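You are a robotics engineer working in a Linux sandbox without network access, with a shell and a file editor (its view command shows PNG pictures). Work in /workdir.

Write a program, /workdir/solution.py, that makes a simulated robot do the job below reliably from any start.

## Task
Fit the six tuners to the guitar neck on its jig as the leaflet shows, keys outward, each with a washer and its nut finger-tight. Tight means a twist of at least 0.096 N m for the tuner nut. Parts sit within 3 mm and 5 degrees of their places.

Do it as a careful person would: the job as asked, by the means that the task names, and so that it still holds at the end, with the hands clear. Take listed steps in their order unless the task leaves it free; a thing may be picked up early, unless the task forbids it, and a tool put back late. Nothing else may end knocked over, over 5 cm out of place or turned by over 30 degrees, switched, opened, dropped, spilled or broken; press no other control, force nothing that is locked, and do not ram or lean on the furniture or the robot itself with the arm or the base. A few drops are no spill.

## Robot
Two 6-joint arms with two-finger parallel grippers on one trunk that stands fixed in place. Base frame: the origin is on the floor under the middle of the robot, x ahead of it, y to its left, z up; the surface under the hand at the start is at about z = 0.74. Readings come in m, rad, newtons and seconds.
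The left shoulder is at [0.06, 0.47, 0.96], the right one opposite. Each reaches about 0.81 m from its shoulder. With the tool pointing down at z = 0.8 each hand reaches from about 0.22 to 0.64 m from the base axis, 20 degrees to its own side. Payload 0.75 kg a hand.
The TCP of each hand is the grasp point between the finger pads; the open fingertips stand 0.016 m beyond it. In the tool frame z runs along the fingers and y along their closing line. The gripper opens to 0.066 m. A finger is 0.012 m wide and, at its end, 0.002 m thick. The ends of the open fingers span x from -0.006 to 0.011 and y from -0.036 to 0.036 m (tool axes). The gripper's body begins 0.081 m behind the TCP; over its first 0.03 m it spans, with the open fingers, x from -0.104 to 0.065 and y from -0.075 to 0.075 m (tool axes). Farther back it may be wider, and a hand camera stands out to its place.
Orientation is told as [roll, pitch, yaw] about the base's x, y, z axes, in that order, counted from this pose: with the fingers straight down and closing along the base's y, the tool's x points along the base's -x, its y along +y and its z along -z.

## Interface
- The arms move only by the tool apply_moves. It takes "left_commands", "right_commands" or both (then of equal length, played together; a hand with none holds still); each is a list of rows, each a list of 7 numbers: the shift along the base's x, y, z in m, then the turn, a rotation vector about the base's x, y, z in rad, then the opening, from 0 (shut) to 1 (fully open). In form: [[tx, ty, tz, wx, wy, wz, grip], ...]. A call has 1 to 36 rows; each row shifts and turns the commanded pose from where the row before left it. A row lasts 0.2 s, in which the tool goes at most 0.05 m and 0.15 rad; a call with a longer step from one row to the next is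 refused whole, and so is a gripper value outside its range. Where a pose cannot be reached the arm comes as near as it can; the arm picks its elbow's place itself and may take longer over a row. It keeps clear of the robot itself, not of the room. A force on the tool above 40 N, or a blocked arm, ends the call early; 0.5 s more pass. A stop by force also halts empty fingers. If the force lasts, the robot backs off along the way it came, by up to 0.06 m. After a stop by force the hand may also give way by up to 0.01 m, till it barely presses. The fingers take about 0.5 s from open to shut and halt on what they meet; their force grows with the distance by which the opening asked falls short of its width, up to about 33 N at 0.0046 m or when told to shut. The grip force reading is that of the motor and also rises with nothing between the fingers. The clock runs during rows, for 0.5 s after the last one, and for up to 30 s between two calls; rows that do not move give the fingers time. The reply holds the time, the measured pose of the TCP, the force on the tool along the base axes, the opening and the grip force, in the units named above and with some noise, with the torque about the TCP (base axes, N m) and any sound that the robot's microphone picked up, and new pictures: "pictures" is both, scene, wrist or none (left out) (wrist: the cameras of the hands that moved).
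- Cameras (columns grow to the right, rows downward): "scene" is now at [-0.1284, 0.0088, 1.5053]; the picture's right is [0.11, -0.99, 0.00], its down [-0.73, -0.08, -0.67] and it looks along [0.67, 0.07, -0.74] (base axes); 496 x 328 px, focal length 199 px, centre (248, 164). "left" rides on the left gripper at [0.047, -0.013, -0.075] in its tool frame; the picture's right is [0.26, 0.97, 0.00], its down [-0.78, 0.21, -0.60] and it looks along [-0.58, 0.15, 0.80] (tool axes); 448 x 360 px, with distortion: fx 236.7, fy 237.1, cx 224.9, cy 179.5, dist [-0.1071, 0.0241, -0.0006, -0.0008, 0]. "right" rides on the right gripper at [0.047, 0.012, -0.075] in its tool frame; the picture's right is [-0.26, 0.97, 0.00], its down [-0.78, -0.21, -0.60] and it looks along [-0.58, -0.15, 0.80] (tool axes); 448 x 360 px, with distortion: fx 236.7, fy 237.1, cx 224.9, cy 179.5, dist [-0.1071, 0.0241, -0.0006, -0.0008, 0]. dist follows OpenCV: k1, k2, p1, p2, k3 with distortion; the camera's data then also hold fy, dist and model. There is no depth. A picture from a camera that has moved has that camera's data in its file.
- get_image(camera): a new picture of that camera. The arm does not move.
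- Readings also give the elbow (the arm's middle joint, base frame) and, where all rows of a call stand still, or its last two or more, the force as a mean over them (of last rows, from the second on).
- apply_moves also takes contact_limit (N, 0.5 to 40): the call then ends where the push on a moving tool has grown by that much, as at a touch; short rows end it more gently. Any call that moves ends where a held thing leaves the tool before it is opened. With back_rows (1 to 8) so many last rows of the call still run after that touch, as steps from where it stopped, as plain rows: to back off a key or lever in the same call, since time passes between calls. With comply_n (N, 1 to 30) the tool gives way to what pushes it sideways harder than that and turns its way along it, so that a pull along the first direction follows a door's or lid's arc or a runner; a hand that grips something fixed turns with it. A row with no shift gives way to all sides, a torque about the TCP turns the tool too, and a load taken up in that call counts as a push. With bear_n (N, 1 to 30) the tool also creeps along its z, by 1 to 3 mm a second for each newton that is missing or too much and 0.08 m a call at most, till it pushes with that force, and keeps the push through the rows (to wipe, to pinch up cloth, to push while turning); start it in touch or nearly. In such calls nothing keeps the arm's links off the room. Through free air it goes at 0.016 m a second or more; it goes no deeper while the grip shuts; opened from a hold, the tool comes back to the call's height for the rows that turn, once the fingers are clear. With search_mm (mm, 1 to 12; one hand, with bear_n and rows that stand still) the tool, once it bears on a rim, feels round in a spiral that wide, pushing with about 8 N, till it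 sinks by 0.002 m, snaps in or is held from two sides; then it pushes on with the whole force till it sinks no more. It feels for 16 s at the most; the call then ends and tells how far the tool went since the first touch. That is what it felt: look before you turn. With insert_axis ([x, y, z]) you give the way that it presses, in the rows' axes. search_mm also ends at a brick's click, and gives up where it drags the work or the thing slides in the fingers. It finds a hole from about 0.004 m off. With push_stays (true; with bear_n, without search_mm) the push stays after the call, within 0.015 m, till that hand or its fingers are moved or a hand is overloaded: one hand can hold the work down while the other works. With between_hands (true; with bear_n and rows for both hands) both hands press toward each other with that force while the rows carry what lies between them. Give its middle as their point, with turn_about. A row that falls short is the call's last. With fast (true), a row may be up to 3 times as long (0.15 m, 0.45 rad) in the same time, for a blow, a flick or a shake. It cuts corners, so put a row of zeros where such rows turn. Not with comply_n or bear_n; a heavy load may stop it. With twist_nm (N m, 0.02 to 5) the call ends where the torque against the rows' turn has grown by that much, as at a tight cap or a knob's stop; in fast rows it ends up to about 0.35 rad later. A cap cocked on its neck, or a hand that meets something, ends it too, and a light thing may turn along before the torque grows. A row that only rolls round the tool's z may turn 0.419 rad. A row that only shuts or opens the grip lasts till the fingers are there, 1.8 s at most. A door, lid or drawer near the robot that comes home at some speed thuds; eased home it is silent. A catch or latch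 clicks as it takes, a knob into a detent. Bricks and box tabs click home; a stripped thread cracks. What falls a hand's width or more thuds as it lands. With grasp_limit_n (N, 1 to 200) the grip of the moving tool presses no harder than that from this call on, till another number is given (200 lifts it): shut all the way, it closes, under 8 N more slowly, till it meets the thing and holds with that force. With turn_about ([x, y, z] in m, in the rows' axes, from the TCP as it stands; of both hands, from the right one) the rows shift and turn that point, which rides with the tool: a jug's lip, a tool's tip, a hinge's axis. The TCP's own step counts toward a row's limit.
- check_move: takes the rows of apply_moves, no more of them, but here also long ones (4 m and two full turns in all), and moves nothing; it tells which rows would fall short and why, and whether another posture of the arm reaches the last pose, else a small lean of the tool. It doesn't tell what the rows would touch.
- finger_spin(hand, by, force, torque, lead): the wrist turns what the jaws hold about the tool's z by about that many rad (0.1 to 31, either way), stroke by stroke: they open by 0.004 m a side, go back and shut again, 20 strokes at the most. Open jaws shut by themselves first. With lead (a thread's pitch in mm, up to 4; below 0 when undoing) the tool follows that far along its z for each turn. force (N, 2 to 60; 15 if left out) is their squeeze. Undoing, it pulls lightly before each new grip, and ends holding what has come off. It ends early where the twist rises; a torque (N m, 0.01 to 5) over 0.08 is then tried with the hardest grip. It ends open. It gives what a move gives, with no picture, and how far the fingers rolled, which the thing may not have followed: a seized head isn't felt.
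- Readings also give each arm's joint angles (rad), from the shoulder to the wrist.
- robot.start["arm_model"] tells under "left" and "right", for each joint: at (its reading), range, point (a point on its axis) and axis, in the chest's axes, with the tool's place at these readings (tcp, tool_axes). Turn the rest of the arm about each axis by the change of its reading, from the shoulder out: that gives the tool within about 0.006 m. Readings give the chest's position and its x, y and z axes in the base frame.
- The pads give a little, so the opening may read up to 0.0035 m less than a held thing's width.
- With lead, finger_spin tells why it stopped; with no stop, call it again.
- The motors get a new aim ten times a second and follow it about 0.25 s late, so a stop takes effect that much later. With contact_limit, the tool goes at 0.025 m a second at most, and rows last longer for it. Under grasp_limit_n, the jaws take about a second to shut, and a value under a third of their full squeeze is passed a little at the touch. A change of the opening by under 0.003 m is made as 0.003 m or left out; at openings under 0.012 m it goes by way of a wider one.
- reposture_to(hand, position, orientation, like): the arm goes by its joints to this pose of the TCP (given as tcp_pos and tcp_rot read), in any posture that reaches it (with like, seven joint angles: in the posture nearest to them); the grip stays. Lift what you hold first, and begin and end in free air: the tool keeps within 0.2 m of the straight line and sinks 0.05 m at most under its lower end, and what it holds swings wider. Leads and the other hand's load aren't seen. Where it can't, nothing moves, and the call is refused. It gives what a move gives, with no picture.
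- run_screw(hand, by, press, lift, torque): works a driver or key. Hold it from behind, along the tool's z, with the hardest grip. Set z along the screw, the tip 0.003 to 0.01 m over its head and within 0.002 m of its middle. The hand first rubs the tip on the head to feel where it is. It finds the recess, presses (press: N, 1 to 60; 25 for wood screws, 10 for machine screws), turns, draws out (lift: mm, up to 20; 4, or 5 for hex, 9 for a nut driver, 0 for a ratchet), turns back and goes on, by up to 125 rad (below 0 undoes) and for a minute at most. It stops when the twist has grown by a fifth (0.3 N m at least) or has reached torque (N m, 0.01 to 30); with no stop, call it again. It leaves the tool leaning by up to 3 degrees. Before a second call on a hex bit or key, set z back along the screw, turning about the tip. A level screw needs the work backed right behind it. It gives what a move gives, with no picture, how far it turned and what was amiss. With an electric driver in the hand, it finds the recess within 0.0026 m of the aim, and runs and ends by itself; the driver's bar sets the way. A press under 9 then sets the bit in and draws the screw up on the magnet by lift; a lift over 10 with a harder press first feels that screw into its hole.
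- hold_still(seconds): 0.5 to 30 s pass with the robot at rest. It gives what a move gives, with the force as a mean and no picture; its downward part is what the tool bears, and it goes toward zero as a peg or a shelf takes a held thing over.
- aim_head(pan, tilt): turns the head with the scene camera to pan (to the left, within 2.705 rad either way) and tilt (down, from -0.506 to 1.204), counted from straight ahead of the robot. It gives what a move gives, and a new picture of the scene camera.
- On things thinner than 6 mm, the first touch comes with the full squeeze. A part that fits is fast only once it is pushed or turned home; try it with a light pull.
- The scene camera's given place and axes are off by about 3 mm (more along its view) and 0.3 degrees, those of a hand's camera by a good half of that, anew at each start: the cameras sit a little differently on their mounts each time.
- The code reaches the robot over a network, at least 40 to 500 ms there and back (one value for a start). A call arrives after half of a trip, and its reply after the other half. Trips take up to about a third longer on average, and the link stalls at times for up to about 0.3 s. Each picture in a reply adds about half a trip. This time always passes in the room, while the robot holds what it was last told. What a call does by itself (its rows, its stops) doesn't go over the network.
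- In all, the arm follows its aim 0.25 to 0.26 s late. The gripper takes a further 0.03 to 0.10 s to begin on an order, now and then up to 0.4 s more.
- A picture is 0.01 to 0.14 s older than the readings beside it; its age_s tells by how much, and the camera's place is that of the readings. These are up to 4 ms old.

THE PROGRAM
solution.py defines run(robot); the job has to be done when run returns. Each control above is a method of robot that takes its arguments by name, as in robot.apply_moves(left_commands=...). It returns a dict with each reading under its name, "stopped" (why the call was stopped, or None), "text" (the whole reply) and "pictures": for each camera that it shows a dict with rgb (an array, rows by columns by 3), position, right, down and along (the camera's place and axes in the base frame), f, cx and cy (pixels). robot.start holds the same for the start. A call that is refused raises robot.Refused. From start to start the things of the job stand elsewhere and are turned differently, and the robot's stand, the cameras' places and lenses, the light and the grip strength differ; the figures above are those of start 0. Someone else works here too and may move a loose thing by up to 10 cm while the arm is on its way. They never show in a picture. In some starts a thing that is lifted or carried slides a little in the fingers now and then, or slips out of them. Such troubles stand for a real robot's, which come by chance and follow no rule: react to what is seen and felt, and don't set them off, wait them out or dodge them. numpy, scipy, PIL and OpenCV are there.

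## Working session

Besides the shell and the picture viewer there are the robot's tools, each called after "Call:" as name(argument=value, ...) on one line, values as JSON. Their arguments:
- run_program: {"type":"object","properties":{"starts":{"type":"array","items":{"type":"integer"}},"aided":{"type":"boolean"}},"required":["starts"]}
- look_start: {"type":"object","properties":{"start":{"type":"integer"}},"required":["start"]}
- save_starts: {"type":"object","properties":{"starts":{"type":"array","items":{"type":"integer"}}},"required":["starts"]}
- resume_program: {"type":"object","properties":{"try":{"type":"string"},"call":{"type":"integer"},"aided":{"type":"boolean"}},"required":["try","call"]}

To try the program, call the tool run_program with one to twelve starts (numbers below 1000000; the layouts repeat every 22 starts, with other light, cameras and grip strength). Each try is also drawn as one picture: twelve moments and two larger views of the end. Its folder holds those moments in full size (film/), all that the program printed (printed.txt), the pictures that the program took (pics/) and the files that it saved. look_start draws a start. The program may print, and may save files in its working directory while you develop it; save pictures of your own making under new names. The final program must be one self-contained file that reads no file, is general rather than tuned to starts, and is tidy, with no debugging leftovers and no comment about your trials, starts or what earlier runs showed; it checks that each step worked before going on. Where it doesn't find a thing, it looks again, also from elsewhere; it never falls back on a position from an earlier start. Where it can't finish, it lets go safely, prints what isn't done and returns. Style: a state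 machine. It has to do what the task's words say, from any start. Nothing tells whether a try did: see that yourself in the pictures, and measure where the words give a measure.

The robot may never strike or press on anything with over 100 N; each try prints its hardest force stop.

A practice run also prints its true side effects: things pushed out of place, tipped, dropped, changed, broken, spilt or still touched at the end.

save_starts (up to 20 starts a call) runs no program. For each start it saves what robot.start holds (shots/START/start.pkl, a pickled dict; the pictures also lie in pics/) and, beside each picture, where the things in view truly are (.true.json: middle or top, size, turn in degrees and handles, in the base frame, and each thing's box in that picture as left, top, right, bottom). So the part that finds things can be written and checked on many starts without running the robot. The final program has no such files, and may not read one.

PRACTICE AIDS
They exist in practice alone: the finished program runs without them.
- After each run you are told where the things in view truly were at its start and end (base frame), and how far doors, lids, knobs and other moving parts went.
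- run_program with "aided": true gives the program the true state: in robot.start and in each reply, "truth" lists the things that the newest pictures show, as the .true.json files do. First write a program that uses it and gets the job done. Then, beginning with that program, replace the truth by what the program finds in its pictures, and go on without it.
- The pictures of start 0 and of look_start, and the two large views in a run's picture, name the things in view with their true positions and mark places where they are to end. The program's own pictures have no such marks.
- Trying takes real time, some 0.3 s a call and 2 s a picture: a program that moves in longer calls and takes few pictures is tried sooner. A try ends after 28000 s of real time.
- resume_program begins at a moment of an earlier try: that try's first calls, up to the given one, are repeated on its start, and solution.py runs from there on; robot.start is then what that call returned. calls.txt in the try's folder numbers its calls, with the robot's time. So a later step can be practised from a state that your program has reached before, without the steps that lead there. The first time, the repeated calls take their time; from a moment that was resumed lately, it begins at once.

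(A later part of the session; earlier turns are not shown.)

```bash
cd /workdir/dev && cat src/72_neck.py src/74_rings.py src/76_nuts.py src/80_recover.py
```

```text
    # ------------------------------------------------------------ the neck onto the posts

    def find_neck(self):
        self.sight_loose_neck()
        return self.pick_neck

    def track_neck(self, guess, reach=0.02):
        """The neck's pose as the right hand's camera sees it."""
        view = self.right.look()
        fit = best_fit(view, head_outline, [raised(guess, k * 0.004) for k in range(-6, 3)], spread(2, 3, 1.5, 1))
        if fit.share < 0.6:
            fit = max(fit, locate_neck(view, guess, reach, 9), key=lambda fit: fit.count)
        trace("  neck", round(fit.share, 2), (fit.pose[:3, 3] - self.room.plate[:3, 3] - UP * NECK_SEAT) * 1e3, rotvec(fit.pose[:3, :3] @ self.room.plate[:3, :3].T) / DEG, "vs guess", (fit.pose[:3, 3] - guess[:3, 3]) * 1e3, "op %.1f" % (self.left.opening * 1e3), self.left.reply["left_ft_force"])
        if fit.share < 0.45:
            raise Trouble("the headstock is out of sight")
        return fit.pose

    def pick_neck(self):
        """The left hand takes the neck where it balances, while the right hand's camera watches the headstock."""
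        room = self.room
        self.hand = hand = self.left
        self.goal = raised(room.plate, NECK_SEAT)
        hand.grip = NECK_OPENING / FULL_OPENING
        grips = [G for G in NECK_GRIPS
                 if hand.margin(np.array([raised(T, h) @ G for T in (room.neck, self.goal) for h in (0, 0.05)])).min() > 0.02]
        if not grips:
            raise Trouble("the neck is out of reach")
        hand.travel(raised(room.neck @ grips[0], 0.08))
        self.grip = next((G for G in grips if hand.allows(moved(room.neck @ G, [-0.003, 0, 0]))), grips[-1])
        trace("neck grip", [k for k, G in enumerate(NECK_GRIPS) if G is self.grip], (room.neck @ self.grip)[:3, 3] * 1e3)
        hand.travel(raised(room.neck @ self.grip, 0.035))
        neck = self.track_neck(room.neck)
        if apart(neck, room.neck) > 0.004 or angle_between(neck, room.neck) > 4 * DEG:
            return self.find_neck
        hand.settle(raised(room.neck @ self.grip, 0.028), across=1.5 * MM, height=3 * MM, angle=1.5 * DEG)
        hand.go(room.neck @ self.grip, 0.008)
        hand.settle(room.neck @ self.grip, across=1.2 * MM, height=1.2 * MM, angle=1.5 * DEG, tries=6)
        hand.set_opening(0, grasp_limit_n=FULL_GRIP)
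        if not 0.04 < hand.opening < 0.054:
            self.let_go(hand, NECK_OPENING, 0.06)
            return self.find_neck
        self.hold(self.track_neck(room.neck), 0.03)
        return self.carry_neck

    def follow_neck(self):
        """See anew how the neck lies in the hand; gives its pose."""
        hand = self.left
        self.check_grip()
        neck = self.track_neck(hand.pose @ self.held)
        self.held = inverse(hand.pose) @ neck
        return neck

    def carry_neck(self):
        room, hand = self.room, self.left
        hand.go(raised(hand.pose, 0.012), 0.004)
        room.neck = self.follow_neck()
        lifted = raised(self.goal, 0.05)
        view = self.look_at(lifted[:3, 3] - UP * 0.02, 0.2, [self.right], alone=False)
        plate = Fit(view, plate_outline, room.plate, spread(1, 1, 0.2, 0.2), (4, 3, 2, 1.5))
        trace("plate", plate.share, (plate.pose[:3, 3] - room.plate[:3, 3]) * 1e3, rotvec(plate.pose[:3, :3]) / DEG)
        self.goal = raised(plate.pose, NECK_SEAT)
        hand.go(level(room.neck, lifted[2, 3]) @ inverse(self.held), 0.01)
        hand.go(raised(self.goal, 0.05) @ inverse(self.held), 0.015)
        return self.align_neck

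    def align_neck(self):
        """Bring the holes over the posts, and down to just over the bushes."""
        hand, neck = self.left, self.follow_neck()
        for _ in range(12):
            twist = np.abs(rotvec(neck[:3, :3] @ self.goal[:3, :3].T))
            if (twist < np.array([0.6, 1.2, 0.3]) * DEG).all():
                break
            hand.go(raised(self.goal, 0.041) @ inverse(self.held))
            neck = self.follow_neck()
        for height, across in ((0.037, 0.8), (0.031, 1.0), (0.026, 0.35)):
            hand.settle(raised(self.goal, height) @ inverse(self.held), self.held[:3, 3], across * MM, 1.2 * MM, np.pi, 16)
            self.follow_neck()
        return self.lower_neck

    def lower_neck(self):
        """Feel the holes onto the bushes and let the neck down."""
        hand, held = self.left, self.held
        for k in range(14):
            miss = self.goal[:3, 3] - (hand.pose @ self.held)[:3, 3]
            lag = hand.error(self.goal @ inverse(held), held[:3, 3])[2] - miss[2]
            trace("lag %.1f" % (lag * 1e3))
            if -miss[2] < 0.019 or lag > 0.007:
                break
            stuck = lag > 0.0015
            dither = 0.7 * MM * stuck * np.array([np.cos(2.4 * k), np.sin(2.4 * k)])
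            hand.nudge(np.r_[0.8 * miss[:2] + dither, -(0.6 if stuck else 1.5) * MM], held[:3, 3])
            self.follow_neck()
        if (hand.pose @ self.held)[2, 3] - self.goal[2, 3] > 0.019:
            hand.go(raised(hand.pose, 0.022), 0.005)
            return self.align_neck
        hand.go(raised(hand.pose, (self.goal @ inverse(held))[2, 3] - 0.002 - hand.pose[2, 3]), 0.002)
        self.track_neck(self.goal)
        self.let_go(hand, NECK_OPENING + 0.002, 0.06)
        return self.check_neck

    def check_neck(self):
        room = self.room
        room.neck = self.track_neck(raised(self.goal, 0.016))
        trace(truths(self.robot, "guitar neck"), [(t['tilt'], t['foot_top_z']) for t in truths(self.robot, 'tuner')])
        if norm(room.neck[:3, 3] - self.goal[:3, 3]) > 2.5 * MM:
            return self.pick_neck
        room.neck, room.neck_on = raised(room.plate, NECK_SEAT), True
        return self.next_step

    # ------------------------------------------------------------ washers and nuts from the board to the posts

    def choose_ring(self):
        """Choose the next post, and a washer or nut for it."""
        room = self.room
        self.kind = kind = WASHER if len(room.washers) < 6 else NUT
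        self.seat = self.farthest_seat(room.washers if kind is WASHER else room.nuts)
        pegs = room.full_pegs[kind.name]
        if not pegs:
            raise Trouble(f"no {kind.name} is left on the board")
        self.sight_board()
        self.peg = max(pegs, key=lambda k: norm(place(room.board, kind.pegs[k]) - self.right.shoulder))
        self.ring = room.board @ flat(kind.pegs[self.peg])
        return self.plan_ring

    def plan_ring(self):
        """Choose a hand and a lean that suit both places; the ring may turn about its axis on the way.

        An arm wavers most along its length, so the jaws should close across that.
        """
        kind = self.kind
        foot = self.room.seat(self.seat)[:3, 3]
        picks = self.efforts(self.ring, kind.grips, kind.opening) + np.where(kind.leans < 0, 3, 1.5) * (kind.leans / 45) ** 2
        picks += [0.8 * np.abs((self.ring @ kind.grips)[:, :3, 1] @ unit(self.ring[:3, 3] - hand.shoulder)) for hand in self.hands]
        yaws = np.arange(0, 360, 10) * DEG
        plans = []
        for lean in RING_LEANS:
            grips = np.array([tips_at(np.zeros(3), yaw, lean * DEG) for yaw in yaws])
            drops = self.efforts(flat(foot + UP * BUSH_TOP), grips, kind.opening - 0.004)
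            for hand, pick, drop in zip(self.hands, np.where(kind.leans == lean, picks, np.inf), drops):
                plans.append((pick.min() + drop.min(), hand, pick.argmin(), yaws[drop.argmin()], lean * DEG))
        cost, self.hand, grip, self.yaw, self.lean = min(plans, key=lambda plan: plan[0])
        if not np.isfinite(cost):
            raise Trouble(f"no hand can bring a {kind.name} to its post")
        self.grip = kind.grips[grip]
        trace("plan", kind.name, self.seat, self.hand.name, self.ring[:2, 3] * 1e3, "lean", self.lean / DEG, "yaws", round(heading(self.ring @ self.grip) / DEG), self.yaw / DEG, "cost %.2f" % cost)
        return self.pick_ring

    def pick_ring(self):
        kind, hand = self.kind, self.take(self.hand)
        hand.grip = kind.opening / FULL_OPENING
        hand.travel(raised(self.ring @ self.grip, 0.016))
        fit = kind.locate(hand.look(), self.ring, 3.1 * MM)
        trace("near", fit.count, round(fit.share, 2), (fit.pose[:3, 3] - self.ring[:3, 3]) * 1e3, rotvec(fit.pose[:3, :3] @ self.ring[:3, :3].T) / DEG)
        if fit.share < 0.5:
            raise Trouble(f"a {kind.name} is not where it was seen")
        ring = flat(fit.pose[:3, 3], yaw_of(fit.pose if kind is NUT else self.ring))
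        hand.go(raised(ring @ self.grip, 0.002), 0.007)
        for _ in range(3):
            n = self.robot.n
            hand.straddle(ring @ self.grip, kind.width, np.array([1.8, 0.5, 1.3]) * MM)
            hand.set_opening(kind.shut, grasp_limit_n=RING_GRIP)
            trace("  shut", self.robot.n - n, hand.error(ring @ self.grip, PAD) @ rot_z(heading(hand.pose)) * 1e3, "op %.1f" % (hand.opening * 1e3), [t['tilt'] for t in truths(self.robot, 'fibre washer') if norm(t['centre'][:2] - ring[:2, 3]) < 0.012])
            if kind.pinch + 0.0004 < hand.opening < kind.width + 0.0005:
                self.room.full_pegs[kind.name].remove(self.peg)
                self.hold(ring, kind.pinch)
                self.held[1, 3] = 0
                hand.go(raised(hand.pose, 0.014), 0.004)
                return self.place_ring
            hand.set_opening(kind.opening)
        raise Trouble(f"a {kind.name} can't be gripped")

    def see_posts(self, view, seat):
        """The foot of a post where this picture has it."""
        fit = Fit(view, posts_outline, self.room.plate, spread(1, 0.4, 0.1, 0.3), (4, 3, 2, 1.5, 1.5))
        trace("  posts", fit.count, round(fit.share, 2), (place(fit.pose, SEATS[seat]) - place(self.room.plate, SEATS[seat])) * 1e3)
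        return place(fit.pose, SEATS[seat] - UP * POCKET_DEPTH)

    def place_ring(self):
        """Line the ring up over its post, by pictures that show both, and let it down onto the bush."""
        kind, hand = self.kind, self.hand
        foot = self.room.seat(self.seat)[:3, 3]

        def bottom_at(height):
            return tool_at(foot + UP * (height + kind.thickness), attitude(self.yaw, self.lean), self.held[:3, 3])

        self.carry(bottom_at(POST_TOP + 0.008), CLEAR_LEVEL)
        hand.settle(bottom_at(POST_TOP + 0.006), self.held[:3, 3], across=3 * MM, height=2.5 * MM, angle=1.5 * DEG)
        for height, across in ((POST_TOP + 0.002, 0.6), (BUSH_TOP + 0.003, 0.35 if kind is NUT else 0.6)):
            view = hand.look()
            guess = hand.pose @ self.held
            fit = kind.locate(view, guess, 1.6 * MM)
            if fit.share < 0.5:
                fit = best_fit(view, kind.outline, [T for z in (-2, 0, 2) for T in around(raised(guess, z * MM), 4.6 * MM)], spread(2, 2, 10, 5))
            trace("in hand", fit.count, round(fit.share, 2), place(inverse(hand.pose), fit.pose[:3, 3]) * 1e3 - self.held[:3, 3] * 1e3, rotvec(fit.pose[:3, :3] @ guess[:3, :3].T) / DEG)
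            if fit.share > 0.5:
                self.held = inverse(hand.pose) @ fit.pose
            view.hide(place(hand.pose @ self.held, kind.body), 1)
            foot = self.see_posts(view, self.seat)
            ok = hand.settle(bottom_at(height), self.held[:3, 3], across * MM, 1.2 * MM, np.pi, 25)
            trace("  settled", ok, hand.error(bottom_at(height), self.held[:3, 3]) * 1e3)
            self.check_grip()
        if kind is NUT:
            height = self.lower(bottom_at(LOOSE_NUT_TOP - NUT_THICKNESS), 0.5 * MM, 5, 1.2 * MM)
            trace("  down to %.1f" % (height * 1e3), hand.error(bottom_at(LOOSE_NUT_TOP - NUT_THICKNESS), self.held[:3, 3]) * 1e3, "op %.1f" % (hand.opening * 1e3))
        self.let_go(hand, kind.opening - 0.004, 0.02)
        if kind is WASHER:
            return self.check_washer
        self.room.nuts.append(self.seat)
        self.phase, self.nut_top = self.yaw, LOOSE_NUT_TOP
        return self.plan_strokes

    def check_washer(self):
        room, hand = self.room, self.hand
        hand.set_opening(0.045)
        view = hand.look()
        foot = self.see_posts(view, self.seat)
        view.hide(np.vstack([cylinder(BUSH_RADIUS, WASHER_TOP, BUSH_TOP), cylinder(POST_RADIUS, BUSH_TOP, POST_TOP)]) + foot, 1)
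        fit = Fit(view, washer_outline, flat(foot + UP * WASHER_TOP), spread(0.5, 0.4, 0.5, 0.1), (3, 2, 1.5, 1.5))
        trace("washer", fit.count, round(fit.share, 2), (fit.pose[:3, 3] - foot) * 1e3, [(t['centre'], t['tilt']) for t in truths(self.robot, 'fibre washer') if norm(t['centre'][:2] - foot[:2]) < 0.02])
        if fit.share > 0.6 and norm(fit.pose[:3, 3] - foot - UP * WASHER_TOP) < 1.5 * MM:
            room.washers.append(self.seat)
            return self.next_step
        raise Trouble("a washer is not down on the headstock")

    # ------------------------------------------------------------ turning a nut down

    def plan_strokes(self):
        """Choose the hand and lean that give long strokes well within the arm's range."""
        seat = self.room.seat(self.seat)
        shape, obstacles = Shape(STROKE_OPENING), self.room.obstacles(apart_from=seat)
        yaws = np.arange(0, 360, 5) * DEG
        plans = []
        for lean in np.array([0, -8, -15, -22, -28, -34, -39, -43, -47]) * DEG:
            poses = np.array([tips_at(place(seat, UP * LOWEST_TIPS), yaw, lean) for yaw in yaws])
            free = np.array([shape.clearance(T, obstacles) > 0.002 for T in poses])
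            for hand in self.hands:
                margins = np.where(free, np.minimum(hand.margin(poses), hand.margin(raised(poses, 0.025))), -1)
                for flats in range(1, 6):
                    worst = np.min([np.roll(margins, -k) for k in range(12 * flats + 3)], axis=0)
                    if worst.max() > 0.01:
                        cost = 1 / flats + lean ** 2 + 0.05 / (0.03 + worst.max())
                        plans.append((cost, hand, lean, yaws[worst.argmax()], flats * FLAT + 10 * DEG))
        if not plans:
            raise Trouble("no hand can turn a nut")
        cost, self.hand, self.lean, self.yaw, self.span = min(plans, key=lambda plan: plan[0])
        trace("strokes", self.hand.name, "lean", self.lean / DEG, "from", self.yaw / DEG, "span", self.span / DEG, "cost %.2f" % cost)
        self.foot, self.twist = seat[:3, 3], SNUG_TWIST
        hand = self.take(self.hand)
        hand.grip = 0.045 / FULL_OPENING
        hand.travel(self.stroke_pose(self.stroke_start(), 0.016))
        return self.check_nut

    def stroke_start(self):
        """The first yaw of the range at which the pads meet two flats."""
        return self.yaw + self.span - (self.yaw + self.span - self.phase) % FLAT

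    def stroke_pose(self, yaw, lift=0.0):
        return tips_at(self.foot + UP * (max(self.nut_top - 0.0062, LOWEST_TIPS) + lift), yaw, self.lean)

    def arc(self, start, end, lifts, step=7.6 * DEG):
        count = int(abs(end - start) / step) + 1
        return [self.stroke_pose(start + (end - start) * k, np.interp(k, np.linspace(0, 1, len(lifts)), lifts))
                for k in np.arange(1, count + 1) / count]

    def check_nut(self):
        """See how far down its thread the nut is, and where its flats are."""
        room, hand = self.room, self.hand
        view = hand.look()
        self.foot = self.see_posts(view, self.seat)
        view.hide(cylinder(POST_RADIUS, LOOSE_NUT_TOP, POST_TOP) + self.foot, 1)
        nut = flat(self.foot, self.phase + FLAT / 2)
        guesses = [raised(nut, top) for top in steps(TIGHT_NUT_TOP, LOOSE_NUT_TOP, 1.3 * MM)]
        if self.nut_top == LOOSE_NUT_TOP:
            guesses += around(guesses[-1], 1.6 * MM)
        fit = best_fit(view, nut_outline, [T @ flat((0, 0, 0), yaw * DEG) for T in guesses for yaw in (0, -20, 20)], spread(0.4, 1, 1.5, 8))
        trace("nut", fit.count, round(fit.share, 2), (fit.pose[:3, 3] - self.foot) * 1e3, rotvec(fit.pose[:3, :3] @ nut[:3, :3].T) / DEG, "expected %.1f" % (self.nut_top * 1e3), [(t['centre'], t['tilt']) for t in truths(self.robot, 'tuner nut') if norm(t['centre'][:2] - self.foot[:2]) < 0.02])
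        if fit.share < 0.45:
            raise Trouble("a nut is not on its post")
        top, self.phase = fit.pose[2, 3] - self.foot[2], yaw_of(fit.pose) - FLAT / 2
        if abs(top - self.nut_top) > 1.2 * MM:
            self.nut_top = top
        if self.twist is None and top < TIGHT_NUT_TOP + 1.2 * MM:
            room.tight.append(self.seat)
            return self.next_step
        self.twist = SNUG_TWIST
        hand.grip = STROKE_OPENING / FULL_OPENING
        hand.follow(self.arc(self.hand_yaw(), self.stroke_start(), [0.016, 0.006]))
        return self.grip_nut

    def hand_yaw(self):
        middle = self.yaw + self.span / 2
        return middle + wrap(heading(self.hand.pose) - middle)

    def grip_nut(self):
        """Shut gently on two flats, so that a fingertip that is too low does the washer no harm."""
        hand, goal = self.hand, self.stroke_pose(self.stroke_start())
        n = self.robot.n
        ok = hand.settle(goal, PAD, across=1.3 * MM, height=0.7 * MM if self.nut_top < 0.0375 else 1.5 * MM, angle=4 * DEG)
        self.anchor = hand.pose
        hand.set_opening(0, grasp_limit_n=8)
        trace("top %.2f" % (self.nut_top * 1e3), "yaw %.0f" % (self.hand_yaw() / DEG), ok, self.robot.n - n, hand.error(goal, PAD) * 1e3, "op %.1f" % (hand.opening * 1e3))
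        if abs(hand.opening - NUT_WIDTH) < 0.001:
            return self.turn_nut
        return self.leave_nut

    def turn_nut(self):
        """One clockwise stroke, bit by bit where the thread nears its end.

        The first rise of the twist is followed by a slow, harder stroke that must end the same way.
        """
        hand, start, snug = self.hand, self.stroke_start(), self.twist == TIGHT_TWIST
        end = max(self.yaw, start - 28 * DEG) if snug else self.yaw
        press = -np.interp(self.nut_top, [0.036, 0.039], [0, 0.002])
        path = [self.anchor] + self.arc(start, end, [press, press, press, 0], (2.5 if snug else 7.6) * DEG)
        free_turns = (self.nut_top - TIGHT_NUT_TOP) / THREAD_PITCH - 0.6
        count = len(path) if snug else max(int(free_turns * 360 / 7.6), 4)
        resisted = False
        while len(path) > 1 and not resisted:
            stopped = hand.follow(path[1:count + 1], since=path[0], twist_nm=self.twist, grasp_limit_n=STROKE_GRIP)["stopped"]
            path, count = path[min(count, len(path) - 1):], 4
            resisted = stopped or hand.opening > NUT_WIDTH or apart(hand.pose, path[0]) > 0.006
        self.phase = self.hand_yaw()
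        self.nut_top -= (start - self.phase) / (2 * np.pi) * THREAD_PITCH
        trace("     turned %.0f" % ((start - self.phase) / DEG), hand.error(path[0], PAD) * 1e3, "op %.1f" % (hand.opening * 1e3), hand.reply[hand.name + "_moment"][2], [(t['centre'][2], t['yaw']) for t in truths(self.robot, 'tuner nut') if norm(t['centre'][:2] - self.foot[:2]) < 0.02])
        if snug and resisted:
            self.twist = None
            return self.leave_nut
        if self.nut_top < TIGHT_NUT_TOP - 1.5 * THREAD_PITCH:
            return self.leave_nut
        if resisted or (snug and start - end > 25 * DEG):
            self.twist = TIGHT_TWIST if resisted else SNUG_TWIST
        hand.set_opening(STROKE_OPENING)
        hand.follow(self.arc(self.phase, self.stroke_start(), [0.003, 0.003, 0.001]), since=None if stopped else path[0])
        return self.grip_nut

    def leave_nut(self):
        hand = self.hand
        hand.set_opening(STROKE_OPENING)
        hand.go(self.stroke_pose(self.hand_yaw(), 0.016), 0.008)
        hand.set_opening(0.045)
        return self.check_nut

    # ------------------------------------------------------------ when a step fails

    def recover(self):
        self.setbacks += 1
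        for hand in self.hands:
            self.let_go(hand, max(hand.opening + 0.012, 0.03), 0.04)
        return self.next_step if self.setbacks < 4 else self.finish
```

```bash
cd /workdir/dev && cat src/20_view.py src/30_fingers_plate.py
```

```text
# ---------------------------------------------------------------- pictures

def camera_pose(picture):
    u, _, vt = np.linalg.svd(np.array([picture["right"], picture["down"], picture["along"]], float).T)
    return frame(u @ vt, picture["position"])


def sample(image, uv):
    if image.ndim == 3:
        return np.stack([sample(channel, uv) for channel in cv2.split(image)], -1)
    return map_coordinates(image, [uv[..., 1], uv[..., 0]], order=1, cval=np.nan)


class View:
    """A picture together with its camera's pose and lens."""

    def __init__(self, picture, hand=None):
        self.rgb = picture["rgb"].astype(np.float32)
        self.red, self.green, self.blue = cv2.split(self.rgb)
        self.grey = self.rgb.mean(2)
        self.focal = np.array([picture["f"], picture.get("fy", picture["f"])])
        self.centre = np.array([picture["cx"], picture["cy"]])
        self.lens = np.array(picture.get("dist", np.zeros(5)), float)
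        self.hidden = np.zeros(self.grey.shape, np.uint8)
        self.pose = camera_pose(picture)
        if hand:
            self.joints, self.opening, self.tool = hand.joints, hand.opening, hand.pose
            self.pose = self.tool @ hand.mount
            for side in (-1, 1):
                self.hide(place(self.tool, finger_hull(side, self.opening)), 2)

    @property
    def eye(self):
        return self.pose[:3, 3]

    def project(self, points):
        local = (np.asarray(points) - self.eye) @ self.pose[:3, :3]
        depth = np.maximum(local[..., 2], MM)
        x, y = local[..., 0] / depth, local[..., 1] / depth
        r2 = np.minimum(x * x + y * y, 3)
        k1, k2, p1, p2, k3 = self.lens
        gain = 1 + r2 * (k1 + r2 * (k2 + r2 * k3))
        return np.stack([x * gain + 2 * p1 * x * y + p2 * (r2 + 2 * x * x),
                         y * gain + p1 * (r2 + 2 * y * y) + 2 * p2 * x * y], -1) * self.focal + self.centre

    def at_height(self, uv, z):
        """Where the rays through the pixels meet the level z."""
        matrix = np.array([[self.focal[0], 0, self.centre[0]], [0, self.focal[1], self.centre[1]], [0, 0, 1]])
        xy = cv2.undistortPoints(np.asarray(uv, float).reshape(-1, 1, 2), matrix, self.lens).reshape(-1, 2)
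        rays = np.c_[xy, np.ones(len(xy))] @ self.pose[:3, :3].T
        return self.eye + rays * ((z - self.eye[2]) / np.minimum(rays[:, 2], -1e-3))[:, None]

    def silhouette(self, points, margin=0):
        mask = np.zeros_like(self.hidden)
        hull = cv2.convexHull(np.round(np.clip(self.project(points), -2000, 2000) * 8).astype(np.int32))
        cv2.fillConvexPoly(mask, hull, 1, shift=3)
        return cv2.dilate(mask, np.ones((2 * margin + 1,) * 2, np.uint8)) if margin else mask

    def hide(self, points, margin=0):
        """Leave out the part of the picture that a convex body covers."""
        self.hidden |= self.silhouette(points, margin)

    def open_at(self, uv):
        return sample(self.hidden.astype(np.float32), uv) < 0.01

    def plan(self, image, T, half, step):
        """The image as seen from above on the xy plane of T; NaN where it is hidden."""
        xs, ys = (np.arange(-round(h / step), round(h / step) + 1) * step for h in half)
        grid = np.stack(np.meshgrid(xs, ys, [0.0], indexing="ij"), -1)[:, :, 0]
        uv = self.project(place(T, grid))
        return np.where(self.open_at(uv), sample(image, uv), np.nan)


class Edges:
    """Points on a thing's outline, across which a grey image brightens along `normals`, or a colour image changes."""

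    def __init__(self, image, points, tangents, normals, step, weight=1.0, check=None):
        self.image, self.points, self.tangents, self.normals = image, points, tangents, normals
        self.step, self.weight, self.check = step, weight, check

    def measure(self, view, T, radius):
        """Search the picture across each projected point for the edge; gives the hits."""
        uv = view.project(place(T, self.points))
        along = unit(view.project(place(T, self.points + self.tangents * 1e-4)) - uv)
        across = along[:, ::-1] * [1, -1]
        outward = view.project(place(T, self.points + self.normals * 1e-4)) - uv
        across *= np.sign((outward * across).sum(1))[:, None]
        offsets = np.arange(-radius - 1.5, radius + 1.51, 0.5)
        profile = sample(self.image, uv[:, None] + across[:, None] * offsets[:, None])
        rise = profile[:, 4:] - profile[:, :-4]
        rise = np.nan_to_num(norm(rise, 2) if rise.ndim == 3 else rise, nan=-999)
        best = np.clip(rise.argmax(1), 1, rise.shape[1] - 2)
        before, peak, after = (rise[np.arange(len(rise)), best + k] for k in (-1, 0, 1))
        offset = offsets[best + 2] + 0.25 * (before - after) / np.minimum(before - 2 * peak + after, -1e-6)
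        good = (peak > self.step) & (peak >= np.maximum(before, after)) & (np.minimum(before, after) > -900)
        hits = uv + across * np.where(good, offset, 0)[:, None]
        visible = view.open_at(uv)
        good &= visible & view.open_at(hits)
        if self.check:
            good &= self.check(hits, across)
        return self.points[good], hits[good], across[good], np.full(good.sum(), self.weight), visible.sum()


class Fit:
    """The pose at which a thing's outline matches a picture, near a guess with the given spread along `axes`."""

    def __init__(self, view, outline, guess, spread, radii=(6, 4, 2.5, 1.5), axes=np.eye(3)):
        x = np.zeros(6)

        def pose(x):
            return frame(rot(axes @ x[3:]) @ guess[:3, :3], guess[:3, 3] + axes @ x[:3])

        def misses(x):
            return ((view.project(place(pose(x), points)) - hits) * across).sum(1)

        for radius in radii:
            found = [edges.measure(view, pose(x), radius) for edges in outline(view, pose(x))]
            points, hits, across, weights = (np.concatenate([f[k] for f in found]) for k in range(4))
            scale = max(0.4, radius / 4)
            for _ in range(4):
                miss = misses(x)
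                J = np.stack([(misses(x + 1e-6 * e) - miss) / 1e-6 for e in np.eye(6)], 1)
                w = weights / (1 + (miss / scale) ** 2) / (2 * scale) ** 2
                information = J.T @ (J * w[:, None])
                x = x - np.linalg.solve(information + np.diag(spread ** -2), J.T @ (w * miss) + x / spread ** 2)
        self.pose = pose(x)
        self.count = int((np.abs(misses(x)) < 0.8).sum())
        self.share = self.count / max(sum(f[4] for f in found), 1)


def best_fit(view, outline, guesses, freedom):
    return max((Fit(view, outline, guess, freedom, (3, 2, 1.5, 1.5)) for guess in guesses), key=lambda fit: fit.count)


def around(guess, reach, step=1.5 * MM):
    """The guess shifted level over a round grid."""
    shifts = lattice(*[np.arange(-(reach // step), reach // step + 1) * step] * 2, [0])
    return [moved(guess, shift) for shift in shifts if norm(shift) < reach + step / 2]


def spread(across, height, tilt, yaw):
    return np.array([across * MM, across * MM, height * MM, tilt * DEG, tilt * DEG, yaw * DEG])


def facing(view, T, points, normals):
    """Which of the upright walls under these points the camera sees."""
    return ((place(inverse(T), view.eye) - points) * normals).sum(1) > 0


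class Pattern:
    """What a level thing looks like from above: polygons that are bright (+), dark (-) or either (0)."""

    def __init__(self, step, *layers):
        self.step = step
        cells = np.ceil(np.abs(np.vstack([corners[:, :2] for corners, _ in layers])).max(0) / step).astype(int)
        self.half, values = cells * step, np.zeros(2 * cells + 1, np.float32)
        for corners, value in layers:
            cv2.fillPoly(values, [np.round((corners[:, :2] / step + cells)[:, ::-1] * 8).astype(np.int32)], value, shift=3)
        self.values = np.where(values > 0, values / values[values > 0].sum(), values / -values[values < 0].sum())

    def search(self, view, image, guess, reach, yaws):
        """The best pose within reach of the guess, and how well it matches (up to 1)."""
        matches = []
        for yaw in yaws:
            T = guess @ flat((0, 0, 0), yaw * DEG)
            plan = np.ma.masked_invalid(view.plan(image, T, self.half + reach, self.step))
            plan = plan.filled(plan.mean() if plan.count() else 0).astype(np.float32)
            contrast, mean, power = (cv2.matchTemplate(values, weights / 2, cv2.TM_CCORR) for values, weights in
                                     ((plan, self.values), (plan, np.abs(self.values)), (plan ** 2, np.abs(self.values))))
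            scores = contrast / np.sqrt(np.maximum(power - mean ** 2, 0) + 150)
            shift = np.unravel_index(scores.argmax(), scores.shape) - (np.array(scores.shape) - 1) / 2
            matches.append((T @ flat([*shift * self.step, 0]), float(scores.max())))
        return max(matches, key=lambda match: match[1])


def grown(corners, margin):
    return corners + np.sign(corners - corners.mean(0)) * margin


def disc(centre, radius):
    return circle((*centre[:2], 0), radius, 16)[0]


def level(T, z):
    """The pose set upright at the height z."""
    return flat([*T[:2, 3], z], yaw_of(T))


# ---------------------------------------------------------------- the fingers in the picture

def finger_outline(view, _):
    back, across = np.linspace(0.002, 0.04, 14), np.linspace(0.2, 0.8, 7)
    (left, right), half, parts = (-0.002, 0.0074), view.opening / 2, []
    for side in (-1, 1):
        parts += [(np.c_[left - 0.3775 * back, side * (half + 0.109 * back), TIP_Z - back],
                   np.tile([0.3775, -side * 0.109, 1], (14, 1)), np.tile([-1, 0, 0], (14, 1))),
                  (np.c_[left + (right - left) * across, np.full(7, side * half), np.full(7, TIP_Z)],
                   np.tile([1, 0, 0], (7, 1)), np.tile([0, 0, 1], (7, 1))),
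                  (np.c_[right + 0.0002 + 0.211 * back, side * (half + 0.0031 + 0.405 * back), TIP_Z - back][:7],
                   np.tile([-0.211, -side * 0.405, 1], (7, 1)), np.tile([0.3, side, 0], (7, 1)))]
    return [Edges(view.rgb.max(2), *joined(parts), 10)]


# ---------------------------------------------------------------- the jig

PLATE_TOP, POCKET_DEPTH = 0.756, 0.004
PLATE = rectangle(-0.0431, 0.0431, -0.077, 0.073)
POCKET = rectangle(-0.01025, 0.01025, -0.0113, 0.0113)
SEATS = np.array([[x, y, 0] for y in (0.038, 0, -0.038) for x in (0.025, -0.025)])
JIG_POINTS = np.vstack([lattice(steps(-0.07, 0.07, 0.007), steps(-0.09, 0.085, 0.007), [-0.004]),
                        lattice(steps(-0.043, 0.043, 0.005), steps(-0.077, 0.073, 0.005), [0]),
                        lattice(steps(-0.048, 0.048, 0.008), steps(0.085, 0.56, 0.008), [-0.004]),
                        lattice(steps(-0.048, 0.048, 0.008), steps(0.48, 0.54, 0.008), [0.01, 0.03])])
PLATE_PATTERN = Pattern(MM, (grown(PLATE, 0.011), -1), (PLATE, 1), *[(POCKET + seat[:2], -3) for seat in SEATS])
LEAFLET_PATTERN = Pattern(4 * MM, (rectangle(-0.02, 0.02, -0.28, 0.28), -1), (rectangle(0, 0.02, -0.225, 0.225), 0),
                          (rectangle(0, 0.02, -0.205, 0.205), 1))


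def is_red(view):
    return (view.red > 1.9 * view.green) & (view.red > 1.9 * view.blue) & (view.red > 60)


def plate_outline(view, T):
    parts = [polygon(PLATE, 0, 0.004, 0.03)]
    for seat in SEATS:
        points, tangents, normals = polygon(POCKET + seat[:2], 0, 0.003)
        parts.append((points, tangents, -normals))
    points, tangents, normals = joined(parts)
    wall = facing(view, T, points, normals)
    redness, red = view.red - 1.45 * view.green, is_red(view).astype(np.float32)

    def red_inside(hits, across):
        return sample(red, hits + 3 * across) > 0.5

    return [Edges(redness, points[k], tangents[k], -normals[k], 12, weight, red_inside)
            for k, weight in ((~wall, 1.0), (wall, 0.01))]


def locate_plate(view, guess):
    """The plate's pose in a hand picture whose camera may be a few centimetres and degrees off."""
    rough, _ = PLATE_PATTERN.search(view, is_red(view) * 100.0, guess, 0.05, np.arange(-10, 11, 2.5))
    return Fit(view, plate_outline, rough, spread(20, 20, 8, 8), (12, 9, 6, 4, 2.5, 1.5, 1.5))


def find_leaflet(scene, plate):
    """The middle of the leaflet's lower edge, with x pointing to its back."""
    return LEAFLET_PATTERN.search(scene, scene.blue, level(moved(plate, [0.17, 0.2, 0]), TABLE), np.array([0.11, 0.2]),
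                                  np.arange(-25, 26, 2))


def fit_mount(hand, views):
    """The camera's place on the hand, from where the fingers show in its pictures."""
    view = views[0]
    view.rgb = np.sort([v.rgb for v in views], axis=0)[-2]
    view.hidden[:] = 0
    view.pose = hand.given_mount
    tries = [Fit(view, finger_outline, flat(shift), spread(6, 6, 0.15, 0.15), (12, 9, 6, 4, 2.5, 1.5))
             for shift in np.vstack([np.zeros(3), np.eye(3), -np.eye(3)]) * 0.003]
    fit = max(tries, key=lambda f: f.count)
    return inverse(fit.pose) @ hand.given_mount, fit.share


def calibrate(sightings, plate):
    """Solve for each arm's joint offsets and for the plate's pose.

    sightings: for each hand a list of (joints, the plate's pose in the camera frame).
    """
    hands = list(sightings)
    mounts = [hand.mount for hand in hands]
    prior = np.r_[[0.008, 0.008, 2 * DEG], np.tile(np.r_[[0.03, 0.015, 0.015, 0.08, 0.04, 0.04], [0.002] * 3,
                                                         [0.3 * MM] * 3, [0.2 * DEG] * 3], len(hands))]

    def apply(x):
        for hand, mount, own in zip(hands, mounts, x[3:].reshape(len(hands), -1)):
            hand.offsets, hand.shift, hand.tip = own[:6], own[6:9], own[9:12]
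            hand.mount = turned(mount, rot(own[12:]), np.array([0, 0, TIP_Z]))
        return moved(plate, [x[0], x[1], 0]) @ flat((0, 0, 0), x[2])

    def misses(x):
        T, out = apply(x), []
        for hand in hands:
            for joints, seen in sightings[hand]:
                S = hand.pose_at(joints) @ hand.mount @ seen
                out += [(S[:3, 3] - T[:3, 3]) / (0.4 * MM), rotvec(S[:3, :3] @ T[:3, :3].T) / (0.15 * DEG)]
        return np.concatenate(out + [x / prior])

    solution = least_squares(misses, np.zeros(len(prior)), x_scale=prior, loss="soft_l1", f_scale=2)
    return apply(solution.x), np.sqrt(np.mean(solution.fun ** 2))
```

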